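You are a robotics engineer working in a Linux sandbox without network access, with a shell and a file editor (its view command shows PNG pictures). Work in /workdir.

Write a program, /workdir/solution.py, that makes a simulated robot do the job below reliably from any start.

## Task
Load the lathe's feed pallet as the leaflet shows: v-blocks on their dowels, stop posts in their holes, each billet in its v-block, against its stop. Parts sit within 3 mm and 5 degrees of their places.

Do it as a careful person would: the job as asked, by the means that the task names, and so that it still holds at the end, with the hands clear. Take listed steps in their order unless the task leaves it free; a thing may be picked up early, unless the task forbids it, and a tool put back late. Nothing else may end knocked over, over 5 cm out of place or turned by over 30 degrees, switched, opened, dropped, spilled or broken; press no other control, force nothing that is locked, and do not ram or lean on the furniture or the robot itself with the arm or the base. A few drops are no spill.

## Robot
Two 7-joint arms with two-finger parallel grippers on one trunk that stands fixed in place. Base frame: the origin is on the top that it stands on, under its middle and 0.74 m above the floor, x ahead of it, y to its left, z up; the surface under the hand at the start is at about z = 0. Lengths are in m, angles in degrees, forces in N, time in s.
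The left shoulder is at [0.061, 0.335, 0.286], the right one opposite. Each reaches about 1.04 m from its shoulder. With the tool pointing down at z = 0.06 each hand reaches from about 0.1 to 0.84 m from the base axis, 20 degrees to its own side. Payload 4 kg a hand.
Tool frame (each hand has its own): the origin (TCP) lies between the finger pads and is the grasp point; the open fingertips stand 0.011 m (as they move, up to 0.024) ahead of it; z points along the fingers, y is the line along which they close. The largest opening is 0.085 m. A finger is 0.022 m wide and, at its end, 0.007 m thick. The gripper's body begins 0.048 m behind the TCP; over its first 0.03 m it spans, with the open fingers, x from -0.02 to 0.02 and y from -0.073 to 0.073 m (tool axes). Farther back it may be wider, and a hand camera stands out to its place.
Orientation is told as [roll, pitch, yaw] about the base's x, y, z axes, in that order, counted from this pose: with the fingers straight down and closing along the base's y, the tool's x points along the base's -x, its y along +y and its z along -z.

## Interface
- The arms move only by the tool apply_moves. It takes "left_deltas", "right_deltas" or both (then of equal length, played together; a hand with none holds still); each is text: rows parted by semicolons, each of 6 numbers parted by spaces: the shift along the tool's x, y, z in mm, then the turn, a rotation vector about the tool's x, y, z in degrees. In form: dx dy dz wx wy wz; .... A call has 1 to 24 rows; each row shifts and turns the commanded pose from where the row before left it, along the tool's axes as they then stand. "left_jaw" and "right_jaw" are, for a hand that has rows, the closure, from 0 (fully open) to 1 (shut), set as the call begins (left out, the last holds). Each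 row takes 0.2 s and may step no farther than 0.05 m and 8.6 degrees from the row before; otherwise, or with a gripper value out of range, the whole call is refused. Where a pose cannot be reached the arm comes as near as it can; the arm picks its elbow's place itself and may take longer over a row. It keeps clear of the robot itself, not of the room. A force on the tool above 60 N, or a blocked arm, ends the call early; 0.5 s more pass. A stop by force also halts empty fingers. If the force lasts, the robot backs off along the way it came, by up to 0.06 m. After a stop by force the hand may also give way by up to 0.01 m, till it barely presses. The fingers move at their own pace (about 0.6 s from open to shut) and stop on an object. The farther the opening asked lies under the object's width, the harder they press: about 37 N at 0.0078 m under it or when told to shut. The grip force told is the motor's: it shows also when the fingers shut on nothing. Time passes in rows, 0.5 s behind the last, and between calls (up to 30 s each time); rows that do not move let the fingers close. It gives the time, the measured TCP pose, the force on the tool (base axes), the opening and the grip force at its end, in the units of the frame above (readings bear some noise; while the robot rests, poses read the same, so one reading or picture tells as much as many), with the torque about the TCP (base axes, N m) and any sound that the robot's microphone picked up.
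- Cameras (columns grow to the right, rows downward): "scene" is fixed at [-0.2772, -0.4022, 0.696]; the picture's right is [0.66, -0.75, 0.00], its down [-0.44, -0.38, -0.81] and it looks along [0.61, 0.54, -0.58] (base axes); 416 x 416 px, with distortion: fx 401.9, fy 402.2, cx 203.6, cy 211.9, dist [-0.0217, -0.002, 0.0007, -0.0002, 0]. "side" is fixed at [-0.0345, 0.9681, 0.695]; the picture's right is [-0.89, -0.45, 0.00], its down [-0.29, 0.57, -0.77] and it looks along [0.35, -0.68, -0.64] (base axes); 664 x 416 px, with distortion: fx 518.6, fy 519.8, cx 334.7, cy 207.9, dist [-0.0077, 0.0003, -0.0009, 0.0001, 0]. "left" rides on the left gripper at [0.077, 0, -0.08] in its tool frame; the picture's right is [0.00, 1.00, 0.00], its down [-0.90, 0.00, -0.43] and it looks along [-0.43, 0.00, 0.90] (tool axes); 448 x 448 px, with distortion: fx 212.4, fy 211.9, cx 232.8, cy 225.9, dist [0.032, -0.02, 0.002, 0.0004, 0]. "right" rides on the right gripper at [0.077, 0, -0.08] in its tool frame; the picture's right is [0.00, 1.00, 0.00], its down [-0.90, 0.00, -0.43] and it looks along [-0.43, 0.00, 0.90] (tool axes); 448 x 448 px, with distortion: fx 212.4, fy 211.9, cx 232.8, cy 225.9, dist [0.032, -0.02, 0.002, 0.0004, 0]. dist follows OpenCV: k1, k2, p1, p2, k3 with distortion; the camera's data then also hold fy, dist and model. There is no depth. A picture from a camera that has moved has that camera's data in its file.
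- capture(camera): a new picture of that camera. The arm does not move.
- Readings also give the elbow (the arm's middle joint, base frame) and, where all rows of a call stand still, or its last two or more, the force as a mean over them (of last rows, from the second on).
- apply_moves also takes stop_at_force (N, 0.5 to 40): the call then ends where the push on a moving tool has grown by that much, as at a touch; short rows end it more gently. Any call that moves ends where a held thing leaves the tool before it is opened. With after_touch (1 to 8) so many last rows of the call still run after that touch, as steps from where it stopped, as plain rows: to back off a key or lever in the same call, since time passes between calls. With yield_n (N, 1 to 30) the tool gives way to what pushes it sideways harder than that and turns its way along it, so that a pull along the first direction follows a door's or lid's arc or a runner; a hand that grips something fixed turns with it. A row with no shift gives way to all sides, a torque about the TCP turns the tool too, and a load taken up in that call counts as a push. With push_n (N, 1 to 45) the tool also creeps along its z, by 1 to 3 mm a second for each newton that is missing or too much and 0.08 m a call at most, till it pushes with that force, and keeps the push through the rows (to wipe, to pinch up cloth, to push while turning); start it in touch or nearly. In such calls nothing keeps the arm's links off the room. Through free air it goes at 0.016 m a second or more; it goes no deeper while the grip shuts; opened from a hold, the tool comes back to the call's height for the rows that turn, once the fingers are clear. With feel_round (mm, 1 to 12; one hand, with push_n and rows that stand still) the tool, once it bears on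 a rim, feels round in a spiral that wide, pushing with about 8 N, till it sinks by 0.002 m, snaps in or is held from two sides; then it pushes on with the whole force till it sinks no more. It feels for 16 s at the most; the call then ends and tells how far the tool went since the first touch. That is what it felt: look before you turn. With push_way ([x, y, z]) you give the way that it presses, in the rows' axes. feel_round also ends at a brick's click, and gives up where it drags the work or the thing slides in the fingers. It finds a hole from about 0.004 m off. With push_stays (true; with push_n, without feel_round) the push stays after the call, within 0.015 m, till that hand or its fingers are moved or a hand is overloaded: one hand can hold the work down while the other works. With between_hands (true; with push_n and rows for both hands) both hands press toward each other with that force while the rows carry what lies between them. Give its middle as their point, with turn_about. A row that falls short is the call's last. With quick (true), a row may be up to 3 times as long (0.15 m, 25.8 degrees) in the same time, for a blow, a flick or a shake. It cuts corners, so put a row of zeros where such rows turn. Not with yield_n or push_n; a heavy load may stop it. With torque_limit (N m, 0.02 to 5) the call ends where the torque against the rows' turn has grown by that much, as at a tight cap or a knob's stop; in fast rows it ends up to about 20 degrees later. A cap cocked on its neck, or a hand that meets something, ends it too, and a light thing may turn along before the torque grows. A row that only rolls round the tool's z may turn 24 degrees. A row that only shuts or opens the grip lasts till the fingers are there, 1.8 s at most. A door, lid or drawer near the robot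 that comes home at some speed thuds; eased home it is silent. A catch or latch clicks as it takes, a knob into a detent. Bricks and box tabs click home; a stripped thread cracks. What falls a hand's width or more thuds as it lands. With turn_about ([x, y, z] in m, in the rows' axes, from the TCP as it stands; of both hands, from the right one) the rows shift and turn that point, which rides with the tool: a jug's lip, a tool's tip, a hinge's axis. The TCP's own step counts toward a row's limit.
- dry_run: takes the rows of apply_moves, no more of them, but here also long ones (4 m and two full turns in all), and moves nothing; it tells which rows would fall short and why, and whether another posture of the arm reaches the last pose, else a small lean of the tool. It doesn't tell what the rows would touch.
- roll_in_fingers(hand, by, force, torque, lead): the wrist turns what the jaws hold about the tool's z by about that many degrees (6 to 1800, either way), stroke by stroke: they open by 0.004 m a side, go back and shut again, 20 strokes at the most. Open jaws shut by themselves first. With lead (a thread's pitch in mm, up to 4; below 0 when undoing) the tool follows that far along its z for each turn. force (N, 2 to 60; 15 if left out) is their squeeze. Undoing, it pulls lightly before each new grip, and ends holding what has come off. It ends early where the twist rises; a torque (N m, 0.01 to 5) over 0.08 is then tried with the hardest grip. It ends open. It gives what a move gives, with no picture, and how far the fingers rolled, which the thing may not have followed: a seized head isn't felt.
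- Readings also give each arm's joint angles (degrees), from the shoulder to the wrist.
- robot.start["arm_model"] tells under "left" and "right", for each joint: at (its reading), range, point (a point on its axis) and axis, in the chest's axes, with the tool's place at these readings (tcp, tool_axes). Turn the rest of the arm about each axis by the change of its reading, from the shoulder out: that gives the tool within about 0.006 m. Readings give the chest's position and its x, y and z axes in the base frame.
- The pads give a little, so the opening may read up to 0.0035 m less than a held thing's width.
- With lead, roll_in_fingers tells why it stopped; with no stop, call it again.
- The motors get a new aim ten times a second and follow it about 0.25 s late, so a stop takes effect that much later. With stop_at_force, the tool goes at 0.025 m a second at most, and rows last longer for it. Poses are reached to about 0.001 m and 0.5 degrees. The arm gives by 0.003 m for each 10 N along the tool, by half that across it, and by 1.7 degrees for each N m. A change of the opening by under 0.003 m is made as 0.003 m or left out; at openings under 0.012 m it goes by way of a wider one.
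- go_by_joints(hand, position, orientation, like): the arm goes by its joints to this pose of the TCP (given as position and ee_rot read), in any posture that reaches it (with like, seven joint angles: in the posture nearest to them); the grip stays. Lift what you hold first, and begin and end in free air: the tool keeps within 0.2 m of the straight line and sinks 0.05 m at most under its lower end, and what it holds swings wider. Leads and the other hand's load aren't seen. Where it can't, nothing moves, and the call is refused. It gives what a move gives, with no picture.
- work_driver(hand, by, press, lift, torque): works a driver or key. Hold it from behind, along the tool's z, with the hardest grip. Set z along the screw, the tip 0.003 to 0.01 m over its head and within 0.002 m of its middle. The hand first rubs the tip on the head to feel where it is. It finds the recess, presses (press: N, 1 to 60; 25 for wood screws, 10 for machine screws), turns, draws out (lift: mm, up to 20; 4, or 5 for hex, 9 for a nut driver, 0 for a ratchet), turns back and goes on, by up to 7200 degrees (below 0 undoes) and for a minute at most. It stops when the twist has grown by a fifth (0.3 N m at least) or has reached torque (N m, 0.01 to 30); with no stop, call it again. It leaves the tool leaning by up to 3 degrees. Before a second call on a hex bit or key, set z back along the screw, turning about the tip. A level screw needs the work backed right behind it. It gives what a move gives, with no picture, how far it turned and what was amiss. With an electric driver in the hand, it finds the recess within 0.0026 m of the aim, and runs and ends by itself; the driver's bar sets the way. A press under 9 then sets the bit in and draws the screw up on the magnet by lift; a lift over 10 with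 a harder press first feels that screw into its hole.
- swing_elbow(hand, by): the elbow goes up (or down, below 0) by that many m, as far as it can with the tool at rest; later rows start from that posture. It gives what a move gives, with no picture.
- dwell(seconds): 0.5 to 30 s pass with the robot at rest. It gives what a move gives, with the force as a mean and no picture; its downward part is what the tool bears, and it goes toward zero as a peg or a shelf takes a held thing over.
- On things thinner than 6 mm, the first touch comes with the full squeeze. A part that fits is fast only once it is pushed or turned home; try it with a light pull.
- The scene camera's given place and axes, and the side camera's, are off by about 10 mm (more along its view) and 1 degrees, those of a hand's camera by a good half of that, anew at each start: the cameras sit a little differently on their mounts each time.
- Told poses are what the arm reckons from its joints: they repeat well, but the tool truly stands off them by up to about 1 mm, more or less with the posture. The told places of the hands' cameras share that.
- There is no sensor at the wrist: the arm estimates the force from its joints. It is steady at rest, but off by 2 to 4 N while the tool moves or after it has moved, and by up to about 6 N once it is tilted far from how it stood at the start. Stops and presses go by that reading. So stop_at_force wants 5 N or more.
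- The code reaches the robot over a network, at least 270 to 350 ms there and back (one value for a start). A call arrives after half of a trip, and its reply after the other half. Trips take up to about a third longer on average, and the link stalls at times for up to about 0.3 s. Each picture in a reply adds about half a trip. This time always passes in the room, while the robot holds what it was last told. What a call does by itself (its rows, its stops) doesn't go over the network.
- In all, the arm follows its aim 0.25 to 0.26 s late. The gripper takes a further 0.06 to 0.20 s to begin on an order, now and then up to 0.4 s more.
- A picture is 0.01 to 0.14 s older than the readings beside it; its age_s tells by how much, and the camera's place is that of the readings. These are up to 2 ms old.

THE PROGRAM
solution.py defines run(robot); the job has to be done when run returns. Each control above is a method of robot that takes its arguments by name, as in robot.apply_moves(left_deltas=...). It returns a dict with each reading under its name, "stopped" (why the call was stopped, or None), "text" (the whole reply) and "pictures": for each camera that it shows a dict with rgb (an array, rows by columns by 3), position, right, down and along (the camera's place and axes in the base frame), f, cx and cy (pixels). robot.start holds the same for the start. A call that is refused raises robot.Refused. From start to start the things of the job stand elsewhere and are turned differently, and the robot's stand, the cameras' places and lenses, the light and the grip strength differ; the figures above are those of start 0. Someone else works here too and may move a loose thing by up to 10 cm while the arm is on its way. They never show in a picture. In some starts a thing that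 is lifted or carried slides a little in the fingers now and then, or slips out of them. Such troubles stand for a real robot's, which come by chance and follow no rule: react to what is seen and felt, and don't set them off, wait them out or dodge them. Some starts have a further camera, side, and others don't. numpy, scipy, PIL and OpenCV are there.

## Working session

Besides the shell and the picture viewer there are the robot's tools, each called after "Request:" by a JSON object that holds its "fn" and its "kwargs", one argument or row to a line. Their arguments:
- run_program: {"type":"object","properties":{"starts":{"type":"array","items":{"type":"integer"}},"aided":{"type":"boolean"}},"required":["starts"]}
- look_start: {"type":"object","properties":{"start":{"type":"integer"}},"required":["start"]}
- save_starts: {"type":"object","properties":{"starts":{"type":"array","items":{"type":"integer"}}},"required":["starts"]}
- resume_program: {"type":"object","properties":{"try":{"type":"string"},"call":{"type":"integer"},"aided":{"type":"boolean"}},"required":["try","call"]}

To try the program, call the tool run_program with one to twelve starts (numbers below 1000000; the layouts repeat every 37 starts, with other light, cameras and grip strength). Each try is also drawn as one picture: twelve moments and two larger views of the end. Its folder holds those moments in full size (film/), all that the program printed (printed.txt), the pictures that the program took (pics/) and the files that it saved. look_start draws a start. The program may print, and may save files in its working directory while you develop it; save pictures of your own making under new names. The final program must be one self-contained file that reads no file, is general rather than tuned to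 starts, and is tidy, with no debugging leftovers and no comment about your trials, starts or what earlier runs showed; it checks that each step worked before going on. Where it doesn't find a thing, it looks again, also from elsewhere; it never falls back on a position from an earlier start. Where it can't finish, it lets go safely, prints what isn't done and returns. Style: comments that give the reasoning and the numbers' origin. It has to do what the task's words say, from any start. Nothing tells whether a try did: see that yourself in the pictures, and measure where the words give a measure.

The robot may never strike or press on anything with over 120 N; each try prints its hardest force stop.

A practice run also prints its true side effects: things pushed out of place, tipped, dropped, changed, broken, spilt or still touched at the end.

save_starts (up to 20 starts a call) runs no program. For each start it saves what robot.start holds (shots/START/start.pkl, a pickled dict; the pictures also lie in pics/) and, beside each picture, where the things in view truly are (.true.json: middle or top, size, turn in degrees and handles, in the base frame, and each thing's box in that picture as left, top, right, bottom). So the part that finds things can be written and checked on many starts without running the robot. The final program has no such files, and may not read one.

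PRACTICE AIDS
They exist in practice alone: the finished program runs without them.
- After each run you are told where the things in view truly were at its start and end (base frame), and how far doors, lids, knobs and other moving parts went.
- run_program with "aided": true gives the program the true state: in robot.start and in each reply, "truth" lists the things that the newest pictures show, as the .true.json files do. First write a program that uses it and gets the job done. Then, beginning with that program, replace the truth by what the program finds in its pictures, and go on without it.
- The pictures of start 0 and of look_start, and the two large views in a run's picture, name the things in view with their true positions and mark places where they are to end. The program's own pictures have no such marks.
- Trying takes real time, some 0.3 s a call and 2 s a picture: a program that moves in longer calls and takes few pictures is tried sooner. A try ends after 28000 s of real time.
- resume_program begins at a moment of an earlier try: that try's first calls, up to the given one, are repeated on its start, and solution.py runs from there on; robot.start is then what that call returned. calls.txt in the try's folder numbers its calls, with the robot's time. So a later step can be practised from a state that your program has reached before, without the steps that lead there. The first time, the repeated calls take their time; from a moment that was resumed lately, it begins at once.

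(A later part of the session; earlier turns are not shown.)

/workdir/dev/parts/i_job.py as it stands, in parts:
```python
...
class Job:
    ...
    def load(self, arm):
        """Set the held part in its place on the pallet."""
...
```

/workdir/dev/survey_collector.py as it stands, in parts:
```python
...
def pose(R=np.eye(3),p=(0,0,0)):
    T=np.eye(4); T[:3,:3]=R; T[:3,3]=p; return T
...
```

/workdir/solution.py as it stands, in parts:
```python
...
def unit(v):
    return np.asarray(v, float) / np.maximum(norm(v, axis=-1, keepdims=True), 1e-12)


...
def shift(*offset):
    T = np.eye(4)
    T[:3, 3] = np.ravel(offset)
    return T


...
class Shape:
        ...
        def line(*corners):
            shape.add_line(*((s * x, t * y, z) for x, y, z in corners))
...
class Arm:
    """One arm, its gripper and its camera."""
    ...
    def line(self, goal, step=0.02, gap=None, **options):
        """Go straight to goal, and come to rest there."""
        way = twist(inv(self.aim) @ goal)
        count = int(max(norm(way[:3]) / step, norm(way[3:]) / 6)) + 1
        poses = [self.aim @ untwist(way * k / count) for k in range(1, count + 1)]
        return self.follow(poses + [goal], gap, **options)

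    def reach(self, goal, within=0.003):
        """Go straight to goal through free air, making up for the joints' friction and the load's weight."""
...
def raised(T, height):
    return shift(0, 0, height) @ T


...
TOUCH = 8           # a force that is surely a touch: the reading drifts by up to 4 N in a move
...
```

```bash
cd /workdir; cut -c1-170 runs/012_start2/log.txt
```

```text
30 54s search pallet 0.35 (252.0 126.3 18.7) up(-0.0 0.0 1.0) err(1.0 -7.7 3.7) tilt 0
30 54s search post rack 0.41 (416.9 142.2 11.9) up(-0.0 0.0 1.0) 
39 80s mount 0.84 (-5.7 -2.0 -5.9)
49 110s mount 0.82 (-7.6 -5.5 -0.3)
49 110s search blue v-block 0.57 (422.9 418.8 16.6) up(0.0 0.0 1.0) err(0.9 -1.2 -0.4) tilt 0
49 110s search green v-block 0.60 (197.1 526.2 13.0) up(0.0 0.0 1.0) err(2.1 -0.8 -0.0) tilt 0
49 110s search red v-block 0.48 (347.4 633.5 15.3) up(0.0 0.0 1.0) err(1.4 -0.5 -0.7) tilt 0
49 110s search yellow v-block 0.62 (304.6 404.3 13.4) up(0.0 0.0 1.0) err(0.6 -0.7 -0.6) tilt 0
49 110s search white v-block 0.41 (440.1 318.2 12.2) up(0.0 0.0 1.0) err(0.1 -0.8 0.2) tilt 0
49 110s search brass billet 0.56 (270.7 -160.2 20.6) up(-1.0 0.0 0.0) err(2.7 -0.2 -1.4) tilt 0
49 110s search copper billet 0.55 (392.3 -159.1 22.5) up(-1.0 0.0 0.0) err(0.3 0.9 -1.5) tilt 0
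49 110s search nylon billet 0.70 (206.4 -160.3 30.6) up(-1.0 -0.0 -0.0) err(0.4 -0.3 -0.4) tilt 0
49 110s search aluminium billet 0.35 (330.0 -160.0 31.7) up(-1.0 -0.0 0.0) err(-0.0 0.0 -2.3) tilt 0
49 110s search steel billet 0.50 (400.0 -37.1 16.6) up(-1.0 0.0 -0.0) err(1.0 -0.1 0.6) tilt 0
49 110s plan blue v-block 2.57 left [0.4, -6.25, 0.03, 23.27, 9.15, 111.47] (0.048, 0.064, False)
53 133s refit blue v-block 0.74 moved(-1.1 1.1 -0.8)0.7deg err(-0.2 -0.1 -1.2) tilt 0
53 133s plan blue v-block 2.43 left [0.4, -6.02, 0.03, 23.19, 9.33, 111.91] (0.048, 0.064, False)
55 138s guarded free off (0.2 0.3 0.7) 0.2deg F (-1.2 2.0 -0.9)
56 140s shut gap 48.0 F (-0.5 1.2 -0.5) 28.2
59 145s inhand blue v-block 0.73/0.73 moved(0.4 0.2 -0.5)0.7deg err(-0.3 -0.3 -0.0) tilt 0 gap 48.0
59 145s pallet 0.87 moved(-0.2 -0.3 0.1)0.0deg err(-0.7 -0.4 0.1) tilt 0
61 148s inhand blue v-block 0.75/0.75 moved(0.1 0.0 -0.2)0.2deg err(-0.2 -0.5 -0.3) tilt 0 gap 48.0
61 148s pallet 0.78 moved(-0.2 0.2 0.1)0.1deg err(-0.8 -0.2 0.2) tilt 0
66 156s guarded touch off (0.3 -0.2 4.8) 0.1deg F (-0.6 -1.9 0.3)
70 162s pallet 0.84 moved(-0.1 -0.2 0.1)0.1deg err(-0.9 -0.4 0.2) tilt 0
70 162s refit blue v-block 0.77 moved(-0.3 -0.3 -0.1)0.1deg err(-0.2 -0.2 -0.5) tilt 0
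70 162s SEATED blue v-block 0.2mm 0.2deg
70 162s plan green v-block 2.38 left [0.29, 70.7, 0.03, -11.57, 11.05, 226.33] (0.048, 0.064, False)
74 169s refit green v-block 0.80 moved(-1.3 0.5 -0.9)0.0deg err(0.8 -0.3 -0.9) tilt 0
74 169s plan green v-block 2.17 left [0.29, 70.96, 0.03, -11.52, 11.11, 226.04] (0.048, 0.064, False)
76 174s guarded free off (0.6 -0.1 0.2) 0.3deg F (-0.5 -1.5 -1.1)
77 176s shut gap 48.0 F (-0.4 -1.4 -1.2) 27.8
80 182s inhand green v-block 0.71/0.71 moved(-0.0 0.2 0.1)0.3deg err(-0.6 -0.6 -0.5) tilt 0 gap 48.0
80 182s pallet 0.86 moved(0.1 0.2 -0.1)0.0deg err(-0.8 -0.2 0.1) tilt 0
82 185s inhand green v-block 0.77/0.77 moved(-0.1 0.0 0.0)0.1deg err(-0.8 -1.0 -0.5) tilt 0 gap 48.0
82 185s pallet 0.79 moved(0.0 -0.2 -0.2)0.0deg err(-0.8 -0.4 -0.1) tilt 0
87 193s guarded touch off (-0.0 -0.2 4.3) 0.4deg F (-2.3 -1.7 0.7)
91 199s pallet 0.84 moved(0.1 0.0 0.1)0.0deg err(-0.6 -0.3 0.0) tilt 0
91 199s refit green v-block 0.78 moved(-0.3 0.2 -0.4)0.6deg err(-0.9 -0.2 -0.4) tilt 0
91 199s SEATED green v-block 0.7mm 0.6deg
91 199s plan red v-block 0.69 left [0.44, 41.35, 0.03, 6.76, 4.28, 122.34] (0.048, 0.064, False)
95 208s refit red v-block 0.76 moved(-1.6 0.7 -0.3)0.5deg err(-0.2 0.2 -1.1) tilt 0
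95 208s plan red v-block 0.64 left [0.44, 41.54, 0.03, 6.81, 4.2, 121.67] (0.048, 0.064, False)
97 212s guarded free off (-0.2 0.4 0.7) 0.4deg F (-1.4 -1.1 1.5)
98 214s shut gap 48.0 F (-1.6 -1.9 1.3) 28.0
102 224s inhand red v-block 0.68/0.68 moved(0.5 0.2 0.4)0.4deg err(-0.7 -0.5 -0.8) tilt 0 gap 48.0
102 224s pallet 0.89 moved(0.2 0.1 -0.1)0.0deg err(-0.4 -0.2 -0.1) tilt 0
104 227s inhand red v-block 0.72/0.72 moved(-0.1 0.1 -0.0)0.2deg err(-0.6 -0.1 -0.1) tilt 0 gap 48.0
104 227s pallet 0.83 moved(-0.3 0.1 -0.0)0.0deg err(-0.8 -0.0 -0.2) tilt 0
109 235s guarded touch off (-0.2 -0.1 4.6) 0.4deg F (-1.2 -0.8 -1.0)
113 241s pallet 0.89 moved(0.2 -0.1 -0.0)0.0deg err(-0.6 -0.1 -0.2) tilt 0
113 241s refit red v-block 0.81 moved(-0.5 -0.3 0.3)0.7deg err(0.2 -0.6 -0.4) tilt 0
113 241s SEATED red v-block 0.8mm 0.7deg
113 241s plan yellow v-block 1.93 right [0.7, 67.58, 0.03, 9.66, -12.75, 37.15] (0.048, 0.064, False)
120 263s refit yellow v-block 0.77 moved(-0.0 0.7 0.1)0.1deg err(0.6 0.0 -0.5) tilt 0
120 263s plan yellow v-block 1.45 right [0.7, 67.62, 0.03, 9.62, -12.78, 36.97] (0.048, 0.064, False)
122 268s guarded free off (-0.2 0.2 -0.4) 0.3deg F (0.2 -0.9 0.2)
123 270s shut gap 48.0 F (0.7 0.0 0.6) 27.9
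126 276s inhand yellow v-block 0.71/0.71 moved(0.3 -0.1 -0.5)0.3deg err(0.4 0.1 0.0) tilt 0 gap 48.0
126 276s pallet 0.85 moved(0.9 1.0 0.1)0.1deg err(0.3 0.9 -0.1) tilt 0
128 279s inhand yellow v-block 0.71/0.71 moved(-0.2 -0.0 0.2)0.2deg err(-0.8 0.0 -0.1) tilt 0 gap 48.0
128 279s pallet 0.79 moved(-0.3 -0.5 0.2)0.1deg err(-0.0 0.4 0.1) tilt 0
130 284s guarded touch off (-0.8 -0.2 4.8) 0.1deg F (-0.1 1.6 0.2)
134 290s pallet 0.83 moved(0.1 0.3 0.0)0.1deg err(0.0 0.7 0.1) tilt 0
134 290s refit yellow v-block 0.81 moved(-0.3 0.2 -0.2)0.7deg err(-0.2 -0.0 -0.1) tilt 0
134 290s SEATED yellow v-block 0.4mm 0.7deg
134 290s plan white v-block 0.81 left [0.42, 2.1, 0.03, -4.59, 6.55, 215.05] (0.048, 0.064, False)
140 305s search white v-block 0.22 None 
140 305s GONE white v-block
140 305s TROUBLE the white v-block is not where it was
141 308s HUNT white v-block
145 316s search white v-block 0.31 (453.9 400.5 12.2) up(0.0 -0.0 1.0) err(0.9 -0.5 0.2) tilt 0
145 316s plan white v-block 0.30 left [0.4, 9.72, 0.02, 0.54, 0.59, 47.28] (0.048, 0.064, False)
149 328s refit white v-block 0.73 moved(-0.7 -0.4 0.7)0.3deg err(0.2 -0.9 0.9) tilt 0
149 328s plan white v-block 0.18 left [0.4, 9.68, 0.03, 0.54, 0.59, 47.64] (0.048, 0.064, False)
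151 332s guarded free off (0.2 0.3 -0.4) 0.5deg F (-1.3 -1.2 -1.3)
152 334s shut gap 48.0 F (-1.5 -1.3 -1.3) 28.2
154 342s STOP stopped in row 22 (left hand): the held thing left the tool; the commanded pose is now the measured one
154 342s TROUBLE the left hand was stopped in row 22 (left hand): the held thing left the tool; the commanded pose is now the measured one
155 344s HUNT white v-block
160 356s search white v-block 0.50 (264.6 -18.1 42.3) up(-0.0 0.0 1.0) err(-0.4 -0.1 0.3) tilt 0
160 356s plan white v-block 0.22 left [0.4, -59.49, 0.06, -0.08, -0.18, 66.68] (0.048, 0.064, False)
164 370s refit white v-block 0.69 moved(-0.5 -0.0 0.2)0.0deg err(-0.9 -0.1 0.5) tilt 0
164 370s plan white v-block 0.12 left [0.4, -59.56, 0.06, -0.08, -0.18, 66.74] (0.048, 0.064, False)
166 375s guarded free off (-0.3 0.8 -0.5) 0.3deg F (-0.2 -0.6 -0.4)
167 377s shut gap 48.0 F (1.1 -0.9 -1.3) 27.4
171 387s inhand white v-block 0.62/0.62 moved(-0.5 0.1 0.2)0.4deg err(-0.2 0.1 -0.4) tilt 1 gap 48.0
171 387s pallet 0.89 moved(0.2 -0.3 -0.6)0.1deg err(0.2 0.4 -0.5) tilt 0
173 389s inhand white v-block 0.66/0.66 moved(0.0 -0.0 -0.1)0.4deg err(-0.4 -0.5 -0.5) tilt 1 gap 48.0
173 389s pallet 0.83 moved(-0.0 0.1 0.2)0.1deg err(0.2 0.5 -0.3) tilt 0
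178 398s guarded touch off (-0.1 0.0 4.7) 0.7deg F (-1.9 0.2 -1.3)
182 403s pallet 0.88 moved(-0.0 0.1 -0.3)0.1deg err(0.1 0.6 -0.6) tilt 0
182 403s refit white v-block 0.80 moved(-0.3 0.2 0.2)0.8deg err(-0.1 -0.3 0.4) tilt 0
182 403s SEATED white v-block 0.7mm 0.8deg
182 403s plan stop post 1 0.51 right [0.53, 47.83, 0.07, 0.0, -0.0, 282.24] (0.016, 0.032, False)
189 424s refit stop post 1 0.71 moved(0.2 0.6 0.4)0.1deg err(-0.0 0.3 -0.1) tilt 0
189 424s plan stop post 1 0.07 right [0.53, 47.85, 0.07, 0.01, 0.03, 252.22] (0.016, 0.032, False)
193 431s refit stop post 1 0.74 moved(0.2 0.1 -0.0)0.2deg err(0.1 0.4 -0.1) tilt 0
193 431s plan stop post 1 0.01 right [0.53, 47.88, 0.07, -0.04, -0.14, 252.19] (0.016, 0.032, False)
195 436s guarded free off (0.1 0.4 0.5) 0.3deg F (0.4 0.9 0.5)
196 438s shut gap 15.6 F (0.0 0.6 0.7) 27.8
200 452s inhand stop post 1 0.72/0.72 moved(-0.0 -0.2 -0.0)0.5deg err(0.5 0.4 0.2) tilt 0 gap 15.6
200 452s pallet 0.94 moved(0.1 -0.2 0.7)0.1deg err(0.2 0.4 0.1) tilt 0
202 455s inhand stop post 1 0.75/0.75 moved(0.1 -0.1 0.1)0.4deg err(0.5 0.1 -0.1) tilt 0 gap 15.6
202 455s pallet 0.91 moved(0.0 0.3 0.1)0.0deg err(0.2 0.7 0.2) tilt 0
207 463s guarded free off (-0.2 0.2 4.0) 0.1deg F (1.7 -1.4 5.9)
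211 470s pallet 0.92 moved(0.0 -0.1 -0.3)0.0deg err(0.3 0.6 -0.1) tilt 0
211 470s refit stop post 1 0.83 moved(0.5 -0.2 0.2)0.0deg err(1.7 -1.0 0.9) tilt 0
211 470s SEATED stop post 1 0.7mm 0.0deg
211 470s plan stop post 2 0.02 right [0.56, 50.85, 0.07, 0.0, -0.0, 69.22] (0.016, 0.032, False)
215 476s refit stop post 2 0.71 moved(0.9 0.5 -0.4)0.2deg err(0.6 0.2 -0.9) tilt 0
215 476s plan stop post 2 0.00 right [0.56, 50.78, 0.07, 0.06, 0.15, 69.29] (0.016, 0.032, False)
217 482s guarded free off (-0.8 0.4 -0.3) 0.2deg F (0.3 0.4 0.4)
218 484s shut gap 15.6 F (-0.1 0.6 0.7) 27.5
221 492s inhand stop post 2 0.75/0.75 moved(-0.5 0.0 -0.3)0.3deg err(-0.2 0.5 -0.2) tilt 0 gap 15.6
221 492s pallet 0.90 moved(0.1 0.0 0.5)0.1deg err(0.4 0.6 0.4) tilt 0
223 494s inhand stop post 2 0.80/0.80 moved(0.1 0.0 0.0)0.3deg err(0.4 0.5 -0.1) tilt 1 gap 15.6
223 494s pallet 0.88 moved(0.2 0.1 -0.2)0.0deg err(0.6 0.7 0.3) tilt 0
228 502s guarded touch off (-0.6 0.0 13.7) 0.3deg F (-0.2 0.6 -0.4)
229 511s STOP stopped in row 2 (right hand): it sank and bears again, or is held from two sides; the commanded pose is now the measured one
229 511s FEEL (-4.6 1.7 -9.7)  stopped in row 2 (right hand): it sank and bears again, or is held from two sides; the commanded pose is now the measured one
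233 517s pallet 0.88 moved(-0.1 -0.0 -0.1)0.1deg err(0.5 0.7 0.2) tilt 0
233 517s refit stop post 2 0.82 moved(-0.1 -0.6 -0.3)0.3deg err(1.1 -0.4 0.5) tilt 0
233 517s SEATED stop post 2 0.6mm 0.3deg
233 517s plan stop post 3 0.01 right [0.6, 53.52, 0.07, 0.0, -0.0, 66.55] (0.016, 0.032, False)
237 522s refit stop post 3 0.74 moved(0.9 0.3 0.1)0.1deg err(0.6 -0.0 -0.4) tilt 0
237 522s plan stop post 3 0.00 right [0.6, 53.46, 0.07, 0.02, 0.05, 66.61] (0.016, 0.032, False)
239 528s guarded free off (0.3 0.3 -0.2) 0.1deg F (1.1 -0.1 -0.4)
240 530s shut gap 15.6 F (0.9 -0.9 0.1) 27.4
243 534s inhand stop post 3 0.77/0.77 moved(-0.3 -0.0 -0.2)0.4deg err(0.2 0.2 -0.3) tilt 0 gap 15.6
243 534s pallet 0.92 moved(0.0 -0.3 0.0)0.1deg err(0.6 0.4 0.2) tilt 0
245 536s inhand stop post 3 0.81/0.81 moved(0.2 -0.1 0.1)0.5deg err(1.1 -0.4 -0.6) tilt 0 gap 15.6
245 536s pallet 0.93 moved(-0.1 0.1 -0.1)0.0deg err(0.4 0.5 0.1) tilt 0
250 545s guarded touch off (-0.1 -0.2 3.9) 0.3deg F (1.1 0.5 2.0)
254 551s pallet 0.92 moved(-0.2 -0.0 -0.2)0.0deg err(0.3 0.5 -0.0) tilt 0
254 551s refit stop post 3 0.83 moved(0.4 -0.1 -0.1)0.3deg err(0.7 -0.6 0.5) tilt 0
254 551s SEATED stop post 3 0.6mm 0.3deg
254 551s plan stop post 4 0.02 right [0.63, 55.9, 0.07, 0.0, -0.0, 64.17] (0.016, 0.032, False)
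258 556s refit stop post 4 0.73 moved(0.9 -0.0 0.4)0.6deg err(0.4 -0.4 -0.1) tilt 0
258 556s plan stop post 4 0.00 right [0.63, 55.79, 0.07, 0.1, 0.2, 64.28] (0.016, 0.032, False)
260 561s guarded free off (0.1 -0.1 -0.5) 0.2deg F (1.4 0.0 0.4)
261 564s shut gap 15.6 F (0.5 -0.5 0.8) 28.2
264 568s inhand stop post 4 0.81/0.81 moved(-0.2 -0.0 -0.2)0.5deg err(0.3 -0.2 -0.5) tilt 1 gap 15.6
264 568s pallet 0.86 moved(0.8 0.3 0.0)0.1deg err(1.0 0.8 -0.0) tilt 0
266 571s inhand stop post 4 0.83/0.83 moved(-0.0 0.0 -0.0)0.0deg err(0.9 -0.4 -0.1) tilt 1 gap 15.6
266 571s pallet 0.88 moved(-0.3 -0.2 -0.1)0.0deg err(0.7 0.6 -0.2) tilt 0
269 576s guarded touch off (-0.1 -0.2 4.8) 0.4deg F (0.3 1.4 0.4)
273 582s pallet 0.88 moved(0.0 0.3 0.3)0.1deg err(0.8 0.9 0.1) tilt 0
273 582s refit stop post 4 0.84 moved(-0.0 0.2 -0.3)0.6deg err(0.2 -0.3 0.0) tilt 0
273 582s SEATED stop post 4 0.6mm 0.6deg
273 582s plan stop post 5 0.04 right [0.67, 58.01, 0.07, 0.0, -0.0, 62.06] (0.016, 0.032, False)
277 588s refit stop post 5 0.74 moved(1.0 0.2 0.6)0.2deg err(0.5 -0.1 0.1) tilt 0
277 588s plan stop post 5 0.02 right [0.67, 58.0, 0.07, -0.09, -0.18, 62.07] (0.016, 0.032, False)
280 594s guarded free off (-0.1 0.8 -1.3) 0.2deg F (1.8 0.8 0.9)
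281 596s shut gap 15.6 F (1.1 0.4 1.7) 27.1
284 601s inhand stop post 5 0.71/0.71 moved(-0.1 -0.1 -0.1)0.5deg err(0.8 0.1 0.2) tilt 1 gap 15.6
284 601s pallet 0.86 moved(-0.2 -0.2 0.0)0.0deg err(0.6 0.7 0.1) tilt 0
286 604s inhand stop post 5 0.76/0.76 moved(0.1 -0.0 0.1)0.2deg err(0.7 -0.2 0.3) tilt 0 gap 15.6
286 604s pallet 0.90 moved(0.0 0.2 -0.2)0.0deg err(0.7 0.9 -0.1) tilt 0
288 608s guarded touch off (-0.4 -0.2 4.4) 0.3deg F (1.3 -0.8 0.8)
292 614s pallet 0.85 moved(-0.1 0.1 0.2)0.0deg err(0.6 1.0 0.1) tilt 0
292 614s refit stop post 5 0.75 moved(0.2 -0.3 0.3)0.3deg err(0.6 -1.0 0.7) tilt 0
292 614s SEATED stop post 5 0.5mm 0.3deg
292 614s plan aluminium billet 0.68 right [0.35, 38.53, 0.04, -6.26, 4.98, 51.51] (0.045, 0.061, False)
296 620s refit aluminium billet 0.69 moved(0.5 1.5 2.5)1.9deg err(0.4 1.5 0.2) tilt 0
296 620s plan aluminium billet 0.80 right [0.35, 38.64, 0.05, -6.22, 5.03, 51.09] (0.045, 0.061, False)
298 625s guarded free off (0.1 -0.6 -0.2) 0.2deg F (1.6 2.0 2.1)
299 628s shut gap 44.9 F (-1.5 0.2 1.5) 27.5
303 637s inhand aluminium billet 0.62/0.65 moved(1.3 -0.2 1.0)3.3deg err(0.2 0.5 -1.3) tilt 2 gap 44.9
303 637s pallet 0.77 moved(0.2 -0.4 0.1)0.1deg err(0.7 0.6 0.2) tilt 0
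305 640s inhand aluminium billet 0.58/0.61 moved(-0.0 -0.0 -0.1)0.4deg err(0.2 0.3 -1.0) tilt 1 gap 44.9
305 640s pallet 0.89 moved(-0.5 0.4 0.5)0.0deg err(0.2 0.9 0.7) tilt 0
310 648s guarded touch off (0.1 0.2 4.5) 0.2deg F (0.7 -0.4 -3.5)
311 648s pallet 0.84 moved(0.1 0.1 -0.0)0.0deg err(0.3 1.0 0.7) tilt 0
311 648s stopgap aluminium billet guess 4.7 seen 4.4 sup 0.55 err(0.4 -0.1 -0.6) tilt 2
316 656s pallet 0.84 moved(0.0 -0.1 0.2)0.0deg err(0.4 0.9 0.9) tilt 0
316 656s refit aluminium billet 0.78 moved(-0.1 0.2 -0.2)0.5deg err(0.7 0.3 0.3) tilt 3
316 656s stopgap aluminium billet guess 0.0 seen -0.2 sup 0.76 err(0.9 0.4 0.5) tilt 3
316 656s SEATED aluminium billet 0.5mm 0.5deg
316 656s plan nylon billet 1.78 left [0.47, -71.81, 0.04, -2.47, -7.61, 161.98] (0.04, 0.056, False)
324 684s refit nylon billet 0.88 moved(-0.5 -0.1 0.6)0.8deg err(-0.1 -0.4 0.2) tilt 0
324 684s plan nylon billet 1.30 left [0.47, -71.85, 0.04, -2.51, -7.6, 161.72] (0.04, 0.056, False)
326 689s guarded free off (-0.0 0.1 -0.2) 0.2deg F (-0.7 -1.0 -0.7)
327 692s shut gap 40.0 F (0.2 -1.3 -2.0) 27.7
330 697s inhand nylon billet 0.84/0.84 moved(-0.2 0.0 -0.2)0.1deg err(-0.6 -0.1 0.5) tilt 0 gap 40.0
330 697s pallet 0.66 moved(-0.8 -2.1 -0.5)0.2deg err(-0.5 -1.2 0.4) tilt 0
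332 700s inhand nylon billet 0.85/0.86 moved(0.0 -0.0 0.0)0.0deg err(-0.6 0.1 1.4) tilt 0 gap 40.0
332 700s pallet 0.74 moved(-0.1 0.5 -0.1)0.0deg err(-0.6 -0.7 0.3) tilt 0
336 707s guarded touch off (-0.0 0.6 5.4) 0.3deg F (-2.6 1.4 -0.6)
337 707s pallet 0.80 moved(-0.0 -0.0 0.1)0.0deg err(-0.7 -0.7 0.4) tilt 0
337 707s stopgap nylon billet guess 5.2 seen 5.2 sup 0.85 err(-0.3 -0.4 1.0) tilt 0
342 715s pallet 0.72 moved(0.6 0.1 0.1)0.1deg err(-0.1 -0.6 0.5) tilt 0
342 715s refit nylon billet 0.87 moved(0.3 0.2 1.0)0.6deg err(0.1 -0.9 1.6) tilt 0
342 715s stopgap nylon billet guess 0.0 seen 0.4 sup 0.86 err(0.1 -0.9 1.1) tilt 0
342 715s SEATED nylon billet 0.9mm 0.6deg
342 715s plan brass billet 1.74 left [0.53, -66.74, 0.04, 0.0, -0.0, 157.85] (0.025, 0.041, False)
346 722s refit brass billet 0.64 moved(-3.0 0.7 0.4)1.3deg err(-0.3 0.4 -1.0) tilt 0
346 722s plan brass billet 1.41 left [0.57, -68.81, 0.04, 2.91, 7.45, 158.66] (0.025, 0.041, False)
348 727s guarded free off (-0.3 0.7 -0.5) 0.1deg F (-3.9 -1.0 0.6)
349 729s shut gap 24.8 F (-0.7 -1.2 0.6) 27.2
352 736s inhand brass billet 0.79/0.79 moved(0.1 0.1 0.1)0.5deg err(-0.5 -0.7 -1.2) tilt 0 gap 24.8
352 736s pallet 0.86 moved(0.2 0.4 -0.8)0.1deg err(0.1 -0.2 -0.2) tilt 0
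354 738s inhand brass billet 0.83/0.84 moved(-0.0 0.1 0.0)0.1deg err(-0.4 -0.1 -1.2) tilt 1 gap 24.8
354 738s pallet 0.84 moved(0.1 0.3 -0.2)0.0deg err(0.2 0.1 -0.4) tilt 0
356 743s guarded touch off (-0.4 0.2 4.4) 0.3deg F (-2.0 -0.7 -3.9)
357 743s pallet 0.82 moved(-0.3 -0.3 0.1)0.0deg err(-0.0 -0.2 -0.3) tilt 0
357 743s stopgap brass billet guess 5.7 seen 5.5 sup 0.76 err(-0.6 -0.5 -1.0) tilt 1
362 751s pallet 0.83 moved(-0.1 0.3 0.1)0.1deg err(-0.1 0.1 -0.3) tilt 0
362 751s refit brass billet 0.78 moved(-0.6 0.0 -1.2)0.7deg err(-0.8 -1.0 -1.8) tilt 3
362 751s stopgap brass billet guess 0.0 seen -0.2 sup 0.75 err(-0.3 -0.9 -0.8) tilt 3
362 751s SEATED brass billet 1.3mm 0.6deg
362 751s plan copper billet 1.72 right [0.37, 27.22, 0.04, -0.0, -0.0, 62.77] (0.028, 0.044, False)
368 768s refit copper billet 0.74 moved(-0.0 -0.0 0.4)2.4deg err(0.3 0.9 -1.1) tilt 0
368 768s plan copper billet 1.12 right [0.37, 27.22, 0.04, -0.0, -0.0, 62.71] (0.028, 0.044, False)
370 774s guarded free off (-0.0 0.4 -0.3) 0.4deg F (1.7 1.2 0.6)
371 776s shut gap 28.1 F (-2.0 0.8 1.3) 27.7
375 790s inhand copper billet 0.71/0.74 moved(-0.0 -0.2 -0.1)0.7deg err(1.6 0.0 -1.4) tilt 0 gap 28.1
375 790s TRUESLIDE copper billet world (-1.5 -0.2 1.5) tool (1.6 0.0 -1.5) tilt 0 foot/top [0.1, 0.129]
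375 790s pallet 0.66 moved(0.7 0.2 0.7)0.2deg err(0.6 0.3 0.4) tilt 0
377 793s inhand copper billet 0.75/0.77 moved(0.1 0.1 0.0)0.1deg err(1.8 -0.0 -1.7) tilt 1 gap 28.1
377 793s TRUESLIDE copper billet world (-1.9 -0.1 1.8) tool (1.9 0.2 -1.7) tilt 1 foot/top [0.056, 0.086]
377 793s pallet 0.72 moved(-0.0 -0.0 0.0)0.0deg err(0.6 0.2 0.5) tilt 0
380 798s guarded touch off (0.4 -0.4 3.9) 0.1deg F (1.1 1.2 -1.9)
381 798s pallet 0.67 moved(0.1 0.2 -0.1)0.1deg err(0.7 0.5 0.4) tilt 0
381 798s stopgap copper billet guess 3.8 seen 4.4 sup 0.78 err(1.0 0.5 0.0) tilt 1
386 807s pallet 0.76 moved(0.1 0.1 -0.2)0.3deg err(0.8 0.5 0.2) tilt 0
386 807s refit copper billet 0.84 moved(-0.3 -0.0 -1.0)0.6deg err(1.0 0.3 -0.8) tilt 3
386 807s stopgap copper billet guess 0.0 seen 1.1 sup 0.78 err(0.7 0.3 -0.1) tilt 3
386 807s SEATED copper billet 1.2mm 0.9deg
386 807s plan steel billet 1.93 right [0.45, 40.74, 0.04, 0.0, 0.0, 40.12] (0.032, 0.048, False)
391 821s refit steel billet 0.66 moved(0.3 0.3 -0.3)0.8deg err(1.2 0.1 0.3) tilt 0
391 821s plan steel billet 1.75 right [0.45, 40.75, 0.03, -0.0, -0.0, 40.46] (0.032, 0.048, False)
393 827s guarded free off (0.5 -0.4 0.3) 0.5deg F (2.2 0.6 1.4)
394 829s shut gap 31.9 F (1.6 1.2 1.0) 27.6
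397 837s inhand steel billet 0.74/0.76 moved(-0.2 -0.2 -0.2)1.2deg err(-0.2 0.5 -0.2) tilt 1 gap 31.9
397 837s pallet 0.87 moved(-0.3 0.2 -0.4)0.0deg err(0.4 0.8 -0.1) tilt 0
399 839s inhand steel billet 0.81/0.82 moved(0.4 0.0 0.4)1.5deg err(-0.0 0.0 -0.9) tilt 1 gap 31.9
399 839s pallet 0.87 moved(-0.0 -0.2 0.2)0.0deg err(0.4 0.5 0.1) tilt 0
404 847s guarded touch off (0.0 0.2 5.0) 0.2deg F (0.2 0.9 -4.5)
405 847s pallet 0.87 moved(0.1 0.2 0.4)0.0deg err(0.5 0.8 0.5) tilt 0
405 847s stopgap steel billet guess 4.6 seen 4.3 sup 0.78 err(0.4 -0.1 -0.0) tilt 0
410 856s pallet 0.83 moved(-0.1 0.0 -0.3)0.1deg err(0.4 0.8 0.2) tilt 0
410 856s refit steel billet 0.65 moved(-0.2 0.4 -1.1)0.4deg err(0.5 0.5 -1.0) tilt 3
410 856s stopgap steel billet guess 0.0 seen -0.5 sup 0.64 err(0.8 0.5 -0.3) tilt 3
410 856s SEATED steel billet 0.8mm 0.3deg
410 856s INSPECT
414 866s pallet 0.84 moved(0.2 0.1 0.5)0.1deg err(0.6 0.9 0.6) tilt 0
414 866s refit stop post 1 0.71 moved(-0.1 -0.0 -2.1)0.7deg err(0.7 -0.6 -0.5) tilt 0
414 866s SEATED stop post 1 1.7mm 0.8deg
414 866s refit stop post 2 0.71 moved(-0.9 -0.0 -1.0)1.5deg err(0.1 -0.0 -0.1) tilt 0
414 866s SEATED stop post 2 1.7mm 1.8deg
414 866s refit aluminium billet 0.75 moved(0.3 -0.2 -0.2)0.5deg err(1.1 0.2 -0.1) tilt 5
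414 866s stopgap aluminium billet guess 0.0 seen -0.4 sup 0.75 err(1.2 0.2 0.2) tilt 5
414 866s SEATED aluminium billet 0.6mm 0.1deg
414 866s refit copper billet 0.76 moved(-0.1 -0.3 -0.3)0.3deg err(0.6 0.3 -0.7) tilt 4
414 866s stopgap copper billet guess 0.0 seen 0.8 sup 0.70 err(0.8 0.5 0.4) tilt 4
414 866s SEATED copper billet 1.5mm 1.0deg
418 877s pallet 0.85 moved(-0.4 -0.5 -0.8)0.0deg err(0.2 0.4 -0.2) tilt 0
418 877s refit stop post 3 0.79 moved(-0.1 0.2 -1.1)0.3deg err(0.5 -0.4 -0.8) tilt 0
418 877s SEATED stop post 3 1.2mm 0.6deg
418 877s refit stop post 4 0.74 moved(0.1 0.2 -0.2)0.5deg err(-0.1 -0.4 -0.5) tilt 0
418 877s SEATED stop post 4 0.8mm 0.9deg
418 877s refit stop post 5 0.72 moved(-0.2 0.4 -0.8)0.6deg err(0.4 0.1 -0.4) tilt 0
418 877s SEATED stop post 5 0.8mm 0.8deg
418 877s refit nylon billet 0.90 moved(0.6 -0.4 -0.8)0.6deg err(1.0 -0.2 0.2) tilt 3
418 877s stopgap nylon billet guess 0.0 seen -0.2 sup 0.90 err(0.9 -0.2 0.1) tilt 3
418 877s SEATED nylon billet 0.4mm 0.1deg
418 877s refit brass billet 0.81 moved(0.7 -0.2 0.0)0.3deg err(0.4 -0.8 -1.7) tilt 5
418 877s stopgap brass billet guess 0.0 seen -0.5 sup 0.77 err(0.5 -0.5 -0.7) tilt 5
418 877s SEATED brass billet 1.4mm 0.4deg
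418 877s refit steel billet 0.69 moved(0.9 -0.0 1.2)0.3deg err(1.3 0.2 -0.1) tilt 3
418 877s stopgap steel billet guess 0.0 seen -0.9 sup 0.69 err(1.2 0.1 -0.5) tilt 3
418 877s SEATED steel billet 1.1mm 0.3deg
420 888s cpu 89
```

```bash
cd /workdir; cut -c1-170 runs/012_start5/log.txt
```

```text
30 55s search pallet 0.44 (538.4 149.3 18.1) up(0.0 0.0 1.0) err(1.4 -3.7 3.1) tilt 0
30 55s search post rack 0.60 (551.6 -119.2 14.7) up(0.0 -0.0 1.0) 
40 82s mount 0.91 (0.9 -3.8 4.7)
50 109s mount 0.88 (1.1 0.5 0.0)
50 109s search blue v-block 0.53 (825.3 -106.6 18.3) up(0.0 0.0 1.0) err(-1.7 -2.6 1.3) tilt 0
50 109s search green v-block 0.51 (971.2 93.6 13.0) up(0.0 0.0 1.0) err(3.2 -0.4 0.0) tilt 0
50 109s search red v-block 0.23 (889.4 -245.7 14.8) up(0.0 0.0 1.0) err(0.4 -0.7 -1.2) tilt 0
50 109s search yellow v-block 0.59 (712.6 63.4 13.7) up(0.0 0.0 1.0) err(-0.4 -0.6 -0.3) tilt 0
50 109s search white v-block 0.40 (725.7 -52.2 13.8) up(0.0 0.0 1.0) err(-0.3 -2.2 1.8) tilt 0
50 109s search brass billet 0.56 (176.9 29.5 19.3) up(-1.0 -0.0 0.1) err(0.9 0.5 0.3) tilt 19
50 109s search copper billet 0.72 (377.1 -139.7 14.7) up(-1.0 -0.0 0.0) err(1.1 0.3 0.7) tilt 0
50 109s search nylon billet 0.68 (187.8 122.3 20.2) up(-1.0 0.0 0.0) err(0.8 0.3 0.2) tilt 0
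50 109s search aluminium billet 0.35 (237.7 -31.4 25.3) up(-1.0 -0.0 0.0) err(-2.3 -1.4 -8.7) tilt 0
50 109s search steel billet 0.65 (144.9 -152.0 17.2) up(-1.0 0.0 -0.0) err(1.9 1.0 1.2) tilt 0
50 109s plan blue v-block 6.48 right [0.68, 5.4, 0.03, 28.54, -20.26, 234.64] (0.048, 0.064, False)
50 109s plan green v-block 16.05 left [0.72, -15.03, 0.03, 1.58, -44.97, 182.01] (0.048, 0.064, True)
50 109s plan red v-block inf
50 109s plan yellow v-block 0.41 left [0.67, -24.61, 0.03, 5.25, -6.03, 41.03] (0.048, 0.064, False)
54 133s refit yellow v-block 0.75 moved(-0.3 0.8 0.3)0.2deg err(-0.7 0.2 -0.0) tilt 0
54 133s plan yellow v-block 0.32 left [0.67, -24.57, 0.03, 5.27, -6.02, 41.18] (0.048, 0.064, False)
56 138s guarded free off (0.0 0.4 -0.5) 0.1deg F (-1.0 1.2 -1.1)
57 140s shut gap 48.0 F (-1.3 1.5 -1.1) 26.0
60 149s inhand yellow v-block 0.72/0.72 moved(-0.6 0.4 0.8)0.3deg err(-0.6 -0.7 -1.0) tilt 0 gap 48.0
60 149s pallet 0.90 moved(0.2 -0.0 -0.2)0.0deg err(-0.0 -0.3 -0.2) tilt 0
62 151s inhand yellow v-block 0.72/0.72 moved(-0.1 0.0 0.2)0.0deg err(-0.8 -0.4 -0.7) tilt 0 gap 48.0
62 151s pallet 0.86 moved(-0.0 0.1 0.3)0.0deg err(-0.1 -0.2 0.1) tilt 0
67 160s guarded free off (-0.1 0.2 3.9) 0.3deg F (-3.5 1.8 6.6)
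71 166s pallet 0.87 moved(0.0 0.1 -0.2)0.0deg err(-0.0 -0.2 -0.1) tilt 0
71 166s refit yellow v-block 0.76 moved(-0.3 0.2 -0.1)0.8deg err(-0.5 -0.5 -0.0) tilt 0
71 166s SEATED yellow v-block 0.3mm 0.8deg
71 166s plan blue v-block 6.53 right [0.68, 5.4, 0.03, 28.54, -20.26, 234.64] (0.048, 0.064, False)
71 166s plan green v-block 15.93 left [0.72, -15.03, 0.03, 1.58, -44.97, 182.01] (0.048, 0.064, True)
71 166s plan red v-block inf
71 166s plan white v-block 0.89 right [0.68, 20.61, 0.03, 4.6, -6.55, 215.09] (0.048, 0.064, False)
77 186s refit white v-block 0.80 moved(0.6 2.3 -1.3)0.4deg err(0.3 0.1 0.5) tilt 0
77 186s plan white v-block 0.41 right [0.69, 20.79, 0.03, 4.53, -6.59, 214.52] (0.048, 0.064, False)
79 191s guarded free off (-0.2 0.3 -0.6) 0.4deg F (-0.4 -0.1 1.2)
80 193s shut gap 48.0 F (-0.5 -0.2 1.2) 25.9
83 198s inhand white v-block 0.75/0.75 moved(-0.3 0.1 0.3)0.5deg err(0.3 0.6 -0.8) tilt 0 gap 48.0
83 198s pallet 0.91 moved(0.5 1.0 -0.1)0.1deg err(0.5 0.9 -0.2) tilt 0
85 201s inhand white v-block 0.76/0.76 moved(-0.0 -0.0 0.0)0.1deg err(0.1 1.0 -0.1) tilt 0 gap 48.0
85 201s pallet 0.78 moved(0.2 -0.0 0.4)0.0deg err(0.7 0.8 0.2) tilt 0
90 209s guarded touch off (-0.1 0.3 13.5) 0.3deg F (-1.1 -1.3 -0.6)
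91 213s STOP stopped in row 2 (right hand): it sank and bears again, or is held from two sides; the commanded pose is now the measured one
91 213s FEEL (-0.1 -0.7 -8.9)  stopped in row 2 (right hand): it sank and bears again, or is held from two sides; the commanded pose is now the measured one
95 219s pallet 0.86 moved(0.0 -0.2 -0.0)0.0deg err(0.7 0.7 0.2) tilt 0
95 219s refit white v-block 0.85 moved(-0.4 -0.2 -0.5)0.7deg err(0.8 0.5 0.2) tilt 0
95 219s SEATED white v-block 0.7mm 0.7deg
95 219s plan blue v-block 6.23 right [0.68, 5.4, 0.03, 28.54, -20.26, 234.64] (0.048, 0.064, False)
95 219s plan green v-block 16.32 left [0.72, -15.03, 0.03, 1.58, -44.97, 182.01] (0.048, 0.064, True)
95 219s plan red v-block inf
99 230s refit blue v-block 0.81 moved(2.3 2.8 -0.9)0.1deg err(0.6 0.1 0.4) tilt 0
99 230s plan blue v-block 6.10 right [0.68, 5.63, 0.03, 28.43, -20.42, 234.32] (0.048, 0.064, False)
101 235s guarded free off (-0.2 -0.2 0.2) 0.4deg F (-0.5 -1.0 0.7)
102 237s shut gap 48.0 F (-0.6 -0.9 0.8) 26.3
105 245s inhand blue v-block 0.76/0.76 moved(-0.3 0.3 0.2)0.3deg err(-0.9 0.2 -0.3) tilt 0 gap 48.0
105 245s pallet 0.95 moved(-1.8 0.5 -0.0)0.0deg err(-1.1 1.1 0.2) tilt 0
107 248s inhand blue v-block 0.77/0.77 moved(-0.1 0.0 0.0)0.0deg err(-0.1 1.2 -0.2) tilt 1 gap 48.0
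107 248s pallet 0.93 moved(0.1 0.1 0.1)0.0deg err(-1.0 1.2 0.3) tilt 0
110 253s guarded touch off (-0.2 -0.3 13.2) 0.3deg F (-1.3 -2.1 -1.2)
111 271s FEEL (0.4 -0.7 -8.4)  None
115 277s pallet 0.94 moved(0.2 -0.1 -0.1)0.0deg err(-0.8 1.2 0.1) tilt 0
115 277s refit blue v-block 0.40 moved(1.4 -3.9 1.3)3.9deg err(0.0 3.0 -4.9) tilt 13
115 277s NOT SEATED blue v-block 0.4mm 0.0deg
115 277s plan blue v-block 0.60 left [0.49, -2.84, 0.04, 0.0, -0.0, 177.89] (0.048, 0.064, False)
117 286s TROUBLE the right hand fell short
117 286s plan blue v-block 0.60 left [0.49, -2.84, 0.04, 0.0, -0.0, 177.89] (0.048, 0.064, False)
120 292s search blue v-block 0.22 None 
120 292s GONE blue v-block
120 292s TROUBLE the blue v-block is not where it was
120 292s HUNT blue v-block
124 301s search blue v-block 0.62 (547.9 298.2 41.9) up(0.2 0.1 1.0) err(-0.1 -0.8 -0.1) tilt 13
124 301s plan blue v-block 0.41 left [0.54, -9.41, 0.05, 8.74, 9.82, 191.33] (0.048, 0.064, False)
128 314s refit blue v-block 0.77 moved(-0.0 0.3 0.2)0.1deg err(-0.1 -0.6 0.0) tilt 13
128 314s plan blue v-block 0.28 left [0.54, -9.37, 0.05, 8.73, 9.83, 191.42] (0.048, 0.064, False)
130 319s guarded free off (0.0 -0.1 -0.1) 0.5deg F (0.0 -1.5 -0.4)
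131 321s shut gap 48.4 F (-1.1 0.3 -1.2) 25.5
134 325s inhand blue v-block 0.70/0.70 moved(0.6 0.3 -0.1)0.4deg err(0.2 -0.4 -0.4) tilt 0 gap 48.4
134 325s pallet 0.91 moved(-0.1 -1.2 -0.3)0.0deg err(-0.8 -0.1 -0.2) tilt 0
136 328s inhand blue v-block 0.73/0.73 moved(0.2 0.1 -0.1)0.3deg err(-0.2 -0.8 0.1) tilt 0 gap 48.4
136 328s pallet 0.83 moved(-0.6 0.0 0.3)0.2deg err(-1.4 -0.1 0.1) tilt 0
138 332s guarded touch off (-0.1 0.2 4.9) 0.3deg F (-1.0 -0.6 -0.3)
142 338s pallet 0.89 moved(0.5 -0.1 -0.3)0.2deg err(-0.9 -0.1 -0.2) tilt 0
142 338s refit blue v-block 0.75 moved(-0.6 0.1 -0.3)0.6deg err(0.3 -0.4 -0.7) tilt 0
142 338s SEATED blue v-block 0.7mm 0.6deg
142 338s plan green v-block 15.91 left [0.72, -15.03, 0.03, 1.58, -44.97, 182.01] (0.048, 0.064, True)
142 338s plan red v-block inf
146 350s refit green v-block 0.72 moved(-2.7 -0.4 0.1)0.7deg err(0.5 -0.9 0.2) tilt 0
146 350s plan green v-block 15.66 left [0.71, -15.35, 0.03, 2.41, -44.94, 183.07] (0.048, 0.064, True)
148 356s guarded free off (0.5 0.2 -0.7) 0.1deg F (-0.7 0.2 -1.5)
149 358s shut gap 48.0 F (-0.4 0.2 0.2) 25.9
150 360s ASIDE green v-block
150 360s TROUBLE no clear way for the left hand
151 364s ASIDE green v-block
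151 364s TROUBLE no clear way for the left hand
151 364s ASIDE green v-block
151 364s TROUBLE no clear way for the left hand
151 364s ASIDE green v-block
151 364s TROUBLE no clear way for the left hand
151 364s ASIDE green v-block
151 364s TROUBLE no clear way for the left hand
151 364s ASIDE green v-block
151 364s TROUBLE no clear way for the left hand
151 364s ASIDE green v-block
151 364s TROUBLE no clear way for the left hand
151 364s ASIDE green v-block
151 364s TROUBLE no clear way for the left hand
151 364s ASIDE green v-block
151 364s TROUBLE no clear way for the left hand
151 364s ASIDE green v-block
151 364s TROUBLE no clear way for the left hand
151 364s ASIDE green v-block
151 364s TROUBLE no clear way for the left hand
151 364s ASIDE green v-block
151 364s TROUBLE no clear way for the left hand
151 364s ASIDE green v-block
151 364s TROUBLE no clear way for the left hand
151 364s ASIDE green v-block
151 364s TROUBLE no clear way for the left hand
152 396s guarded touch off (1.6 0.0 27.0) 0.1deg F (-0.3 -0.3 -0.3)
158 415s cpu 84
```

View /workdir/runs/012_start5/film.png

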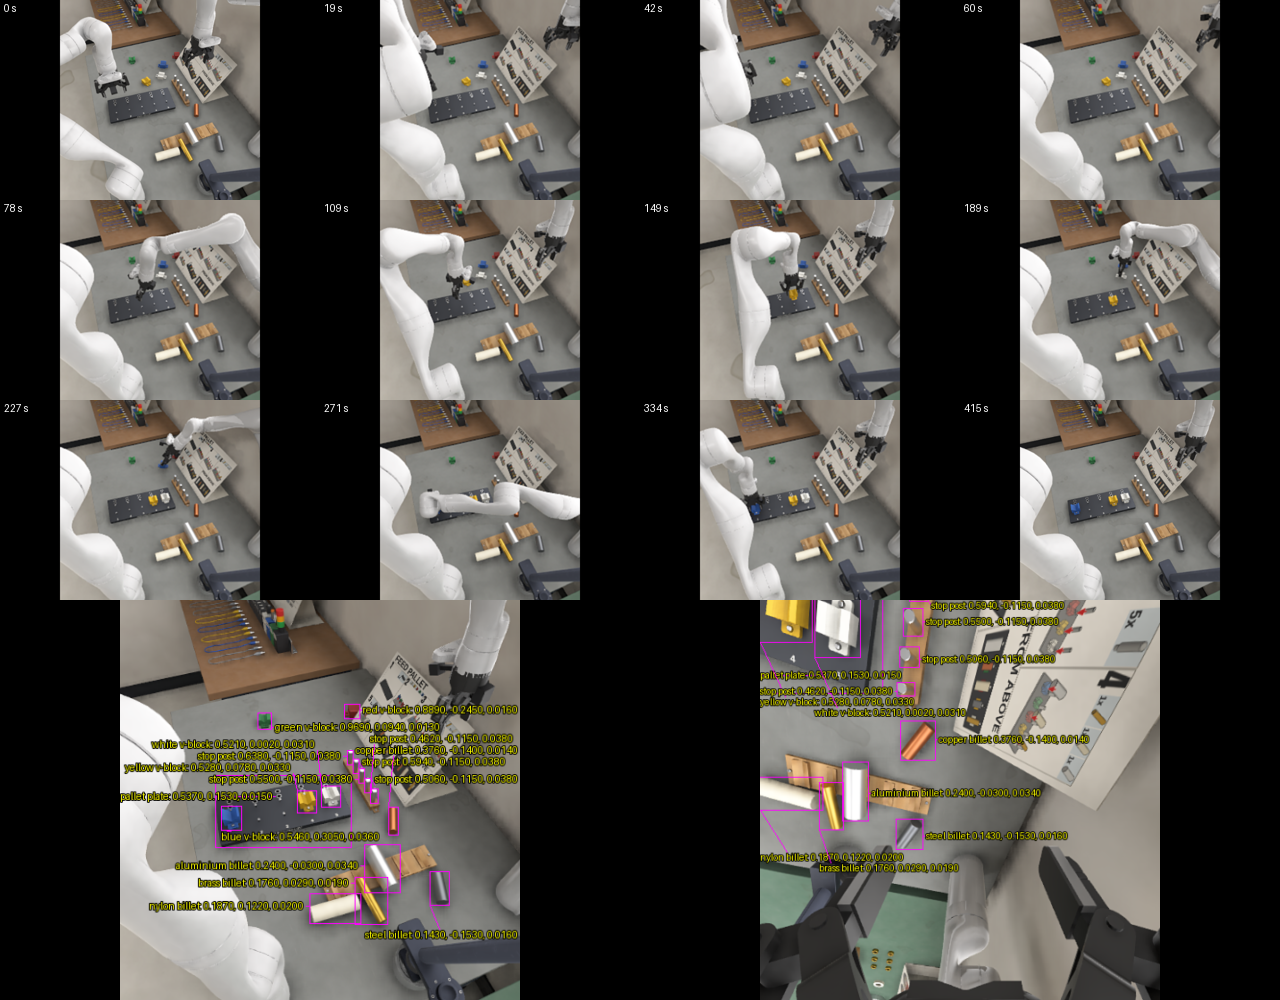

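```bash
cd /workdir; sed -n '84,92p;107,112p' runs/012_start5/calls.txt | cut -c1-200; cat dev/rec.py | head -60; python3 - <<'EOF'
import pickle
c=pickle.load(open('/workdir/runs/012_start5/calls.pkl','rb'))
print([t for t in c[84][2]['truth'] if 'white' in t['name'] or 'pallet' in t['name']])
EOF
```

```text
84 200.7 s apply_moves
85 201.1 s capture
86 202.8 s apply_moves
87 204.1 s apply_moves
88 205.4 s apply_moves
89 206.7 s apply_moves
90 208.6 s apply_moves
91 212.7 s apply_moves
92 214.6 s apply_moves
107 247.9 s capture
108 249.6 s apply_moves
109 250.8 s apply_moves
110 252.8 s apply_moves
111 270.9 s apply_moves
112 273.2 s apply_moves
exec(open('/workdir/dev/lib.py').read())
np.set_printoptions(suppress=True,precision=2,linewidth=160)
class Run:
    def __init__(s,run):
        s.d=glob.glob(f'/workdir/runs/{run}')[0]; s.C=pickle.load(open(s.d+'/calls.pkl','rb'))
        s.caps=[i+1 for i,c in enumerate(s.C) if c[0]=='capture']
        fs=sorted((f for f in glob.glob(s.d+'/pics/*.png') if '/000_' not in f),key=lambda f:int(f.split('/')[-1].split('_')[0]))
        s.file=dict(zip(s.caps,fs)); s.M={h:Camera() for h in('left','right')}
        st=pickle.load(open(s.d+'/state.pkl','rb')); s.M['right'].mount,s.M['left'].mount=st['mounts'][0],st['mounts'][-1]
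        s.log=open(s.d+'/log.txt').read().split('\n')
        for h in s.M: s.M[h].bench=bench_tones([v for v in map(s.view,s.caps[:8]) if v.side==h])
    def picture(s,i):
        n,k,r=s.C[i-1]; side=k['camera']; p=dict(r['pictures'][side]); p['rgb']=cv2.imread(s.file[i])[...,::-1]
        gap=next((c[2][side+'_finger_gap'] for c in s.C[i-2::-1] if side+'_finger_gap' in c[2]),.085)
        return p,gap,side,r.get('truth')
    def view(s,i):
        p,gap,side,t=s.picture(i); v=View(p,gap,s.M[side]); v.side=side; v.truth=t; v.i=i; v.gap=gap; return v
    def cap(s,i): return max(c for c in s.caps if c<=i)
    def show(s,idx,cols=4,sc=1): mont([s.file[s.cap(i)] for i in idx],cols,sc,labels=idx)
def near(v,name,pt=None):
    ts=[t for t in v.truth if name in t['name']]
    pt=carry(v.hand,np.array([0,0,.03])) if pt is None else pt
    return min(ts,key=lambda t:norm(np.array(t['centre'])-pt))
def cpose(t,shape):
    T=tpose(t); return shift(np.array(t['centre'])-carry(T,shape.middle))@T
[{'name': 'pallet plate', 'centre': [0.537, 0.153, 0.015], 'size': [0.392, 0.166, 0.03], 'yaw': -95.0, 'tilt': 0, 'foot_top_z': [0.0, 0.03]}, {'name': 'white v-block', 'centre': [0.521, 0.003, 0.05], 'size': [0.048, 0.074, 0.025], 'yaw': -95.0, 'tilt': 0, 'foot_top_z': [0.038, 0.063]}]
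```

```bash
cd /workdir; cat > dev/x_capture.py <<'EOF'

def run(robot):
    arm = Arm(robot, SIDE); home = arm.pose.copy()
    ax = {'across': home[:3, 1] * (1, 1, 0), 'along': np.cross(Z, home[:3, 1])}
    print({k: unit(v).round(2) for k, v in ax.items()})
    for name, d in [(n, d) for n in ax for d in (0, .5, -.5, 1, -1, 1.5, -1.5, 2, -2)]:
        start = shift(unit(ax[name]) * d / 1000) @ home
        arm.reach(start, 0.0004)
        p0 = arm.pose[:3, 3] - home[:3, 3]
        arm.aim = arm.pose
        arm.line(raised(start, -0.009), 0.003, stop_at_force=TOUCH)
        p = arm.pose[:3, 3] - home[:3, 3]
        print(name, d, 'from %.1f %.1f' % tuple(1000 * p0 @ unit(ax[k]) for k in ax), 'to %.1f %.1f' % tuple(1000 * p @ unit(ax[k]) for k in ax), 'z %.1f' % (p[2] * 1000), arm.force.round(0), bool(arm.stopped))
        arm.aim = arm.pose
        arm.line(raised(arm.pose, -p[2]), 0.004)
EOF
(cat dev/parts/*.py; echo "SIDE='right'"; cat dev/x_capture.py) > solution.py
```

```text
(no output)
```

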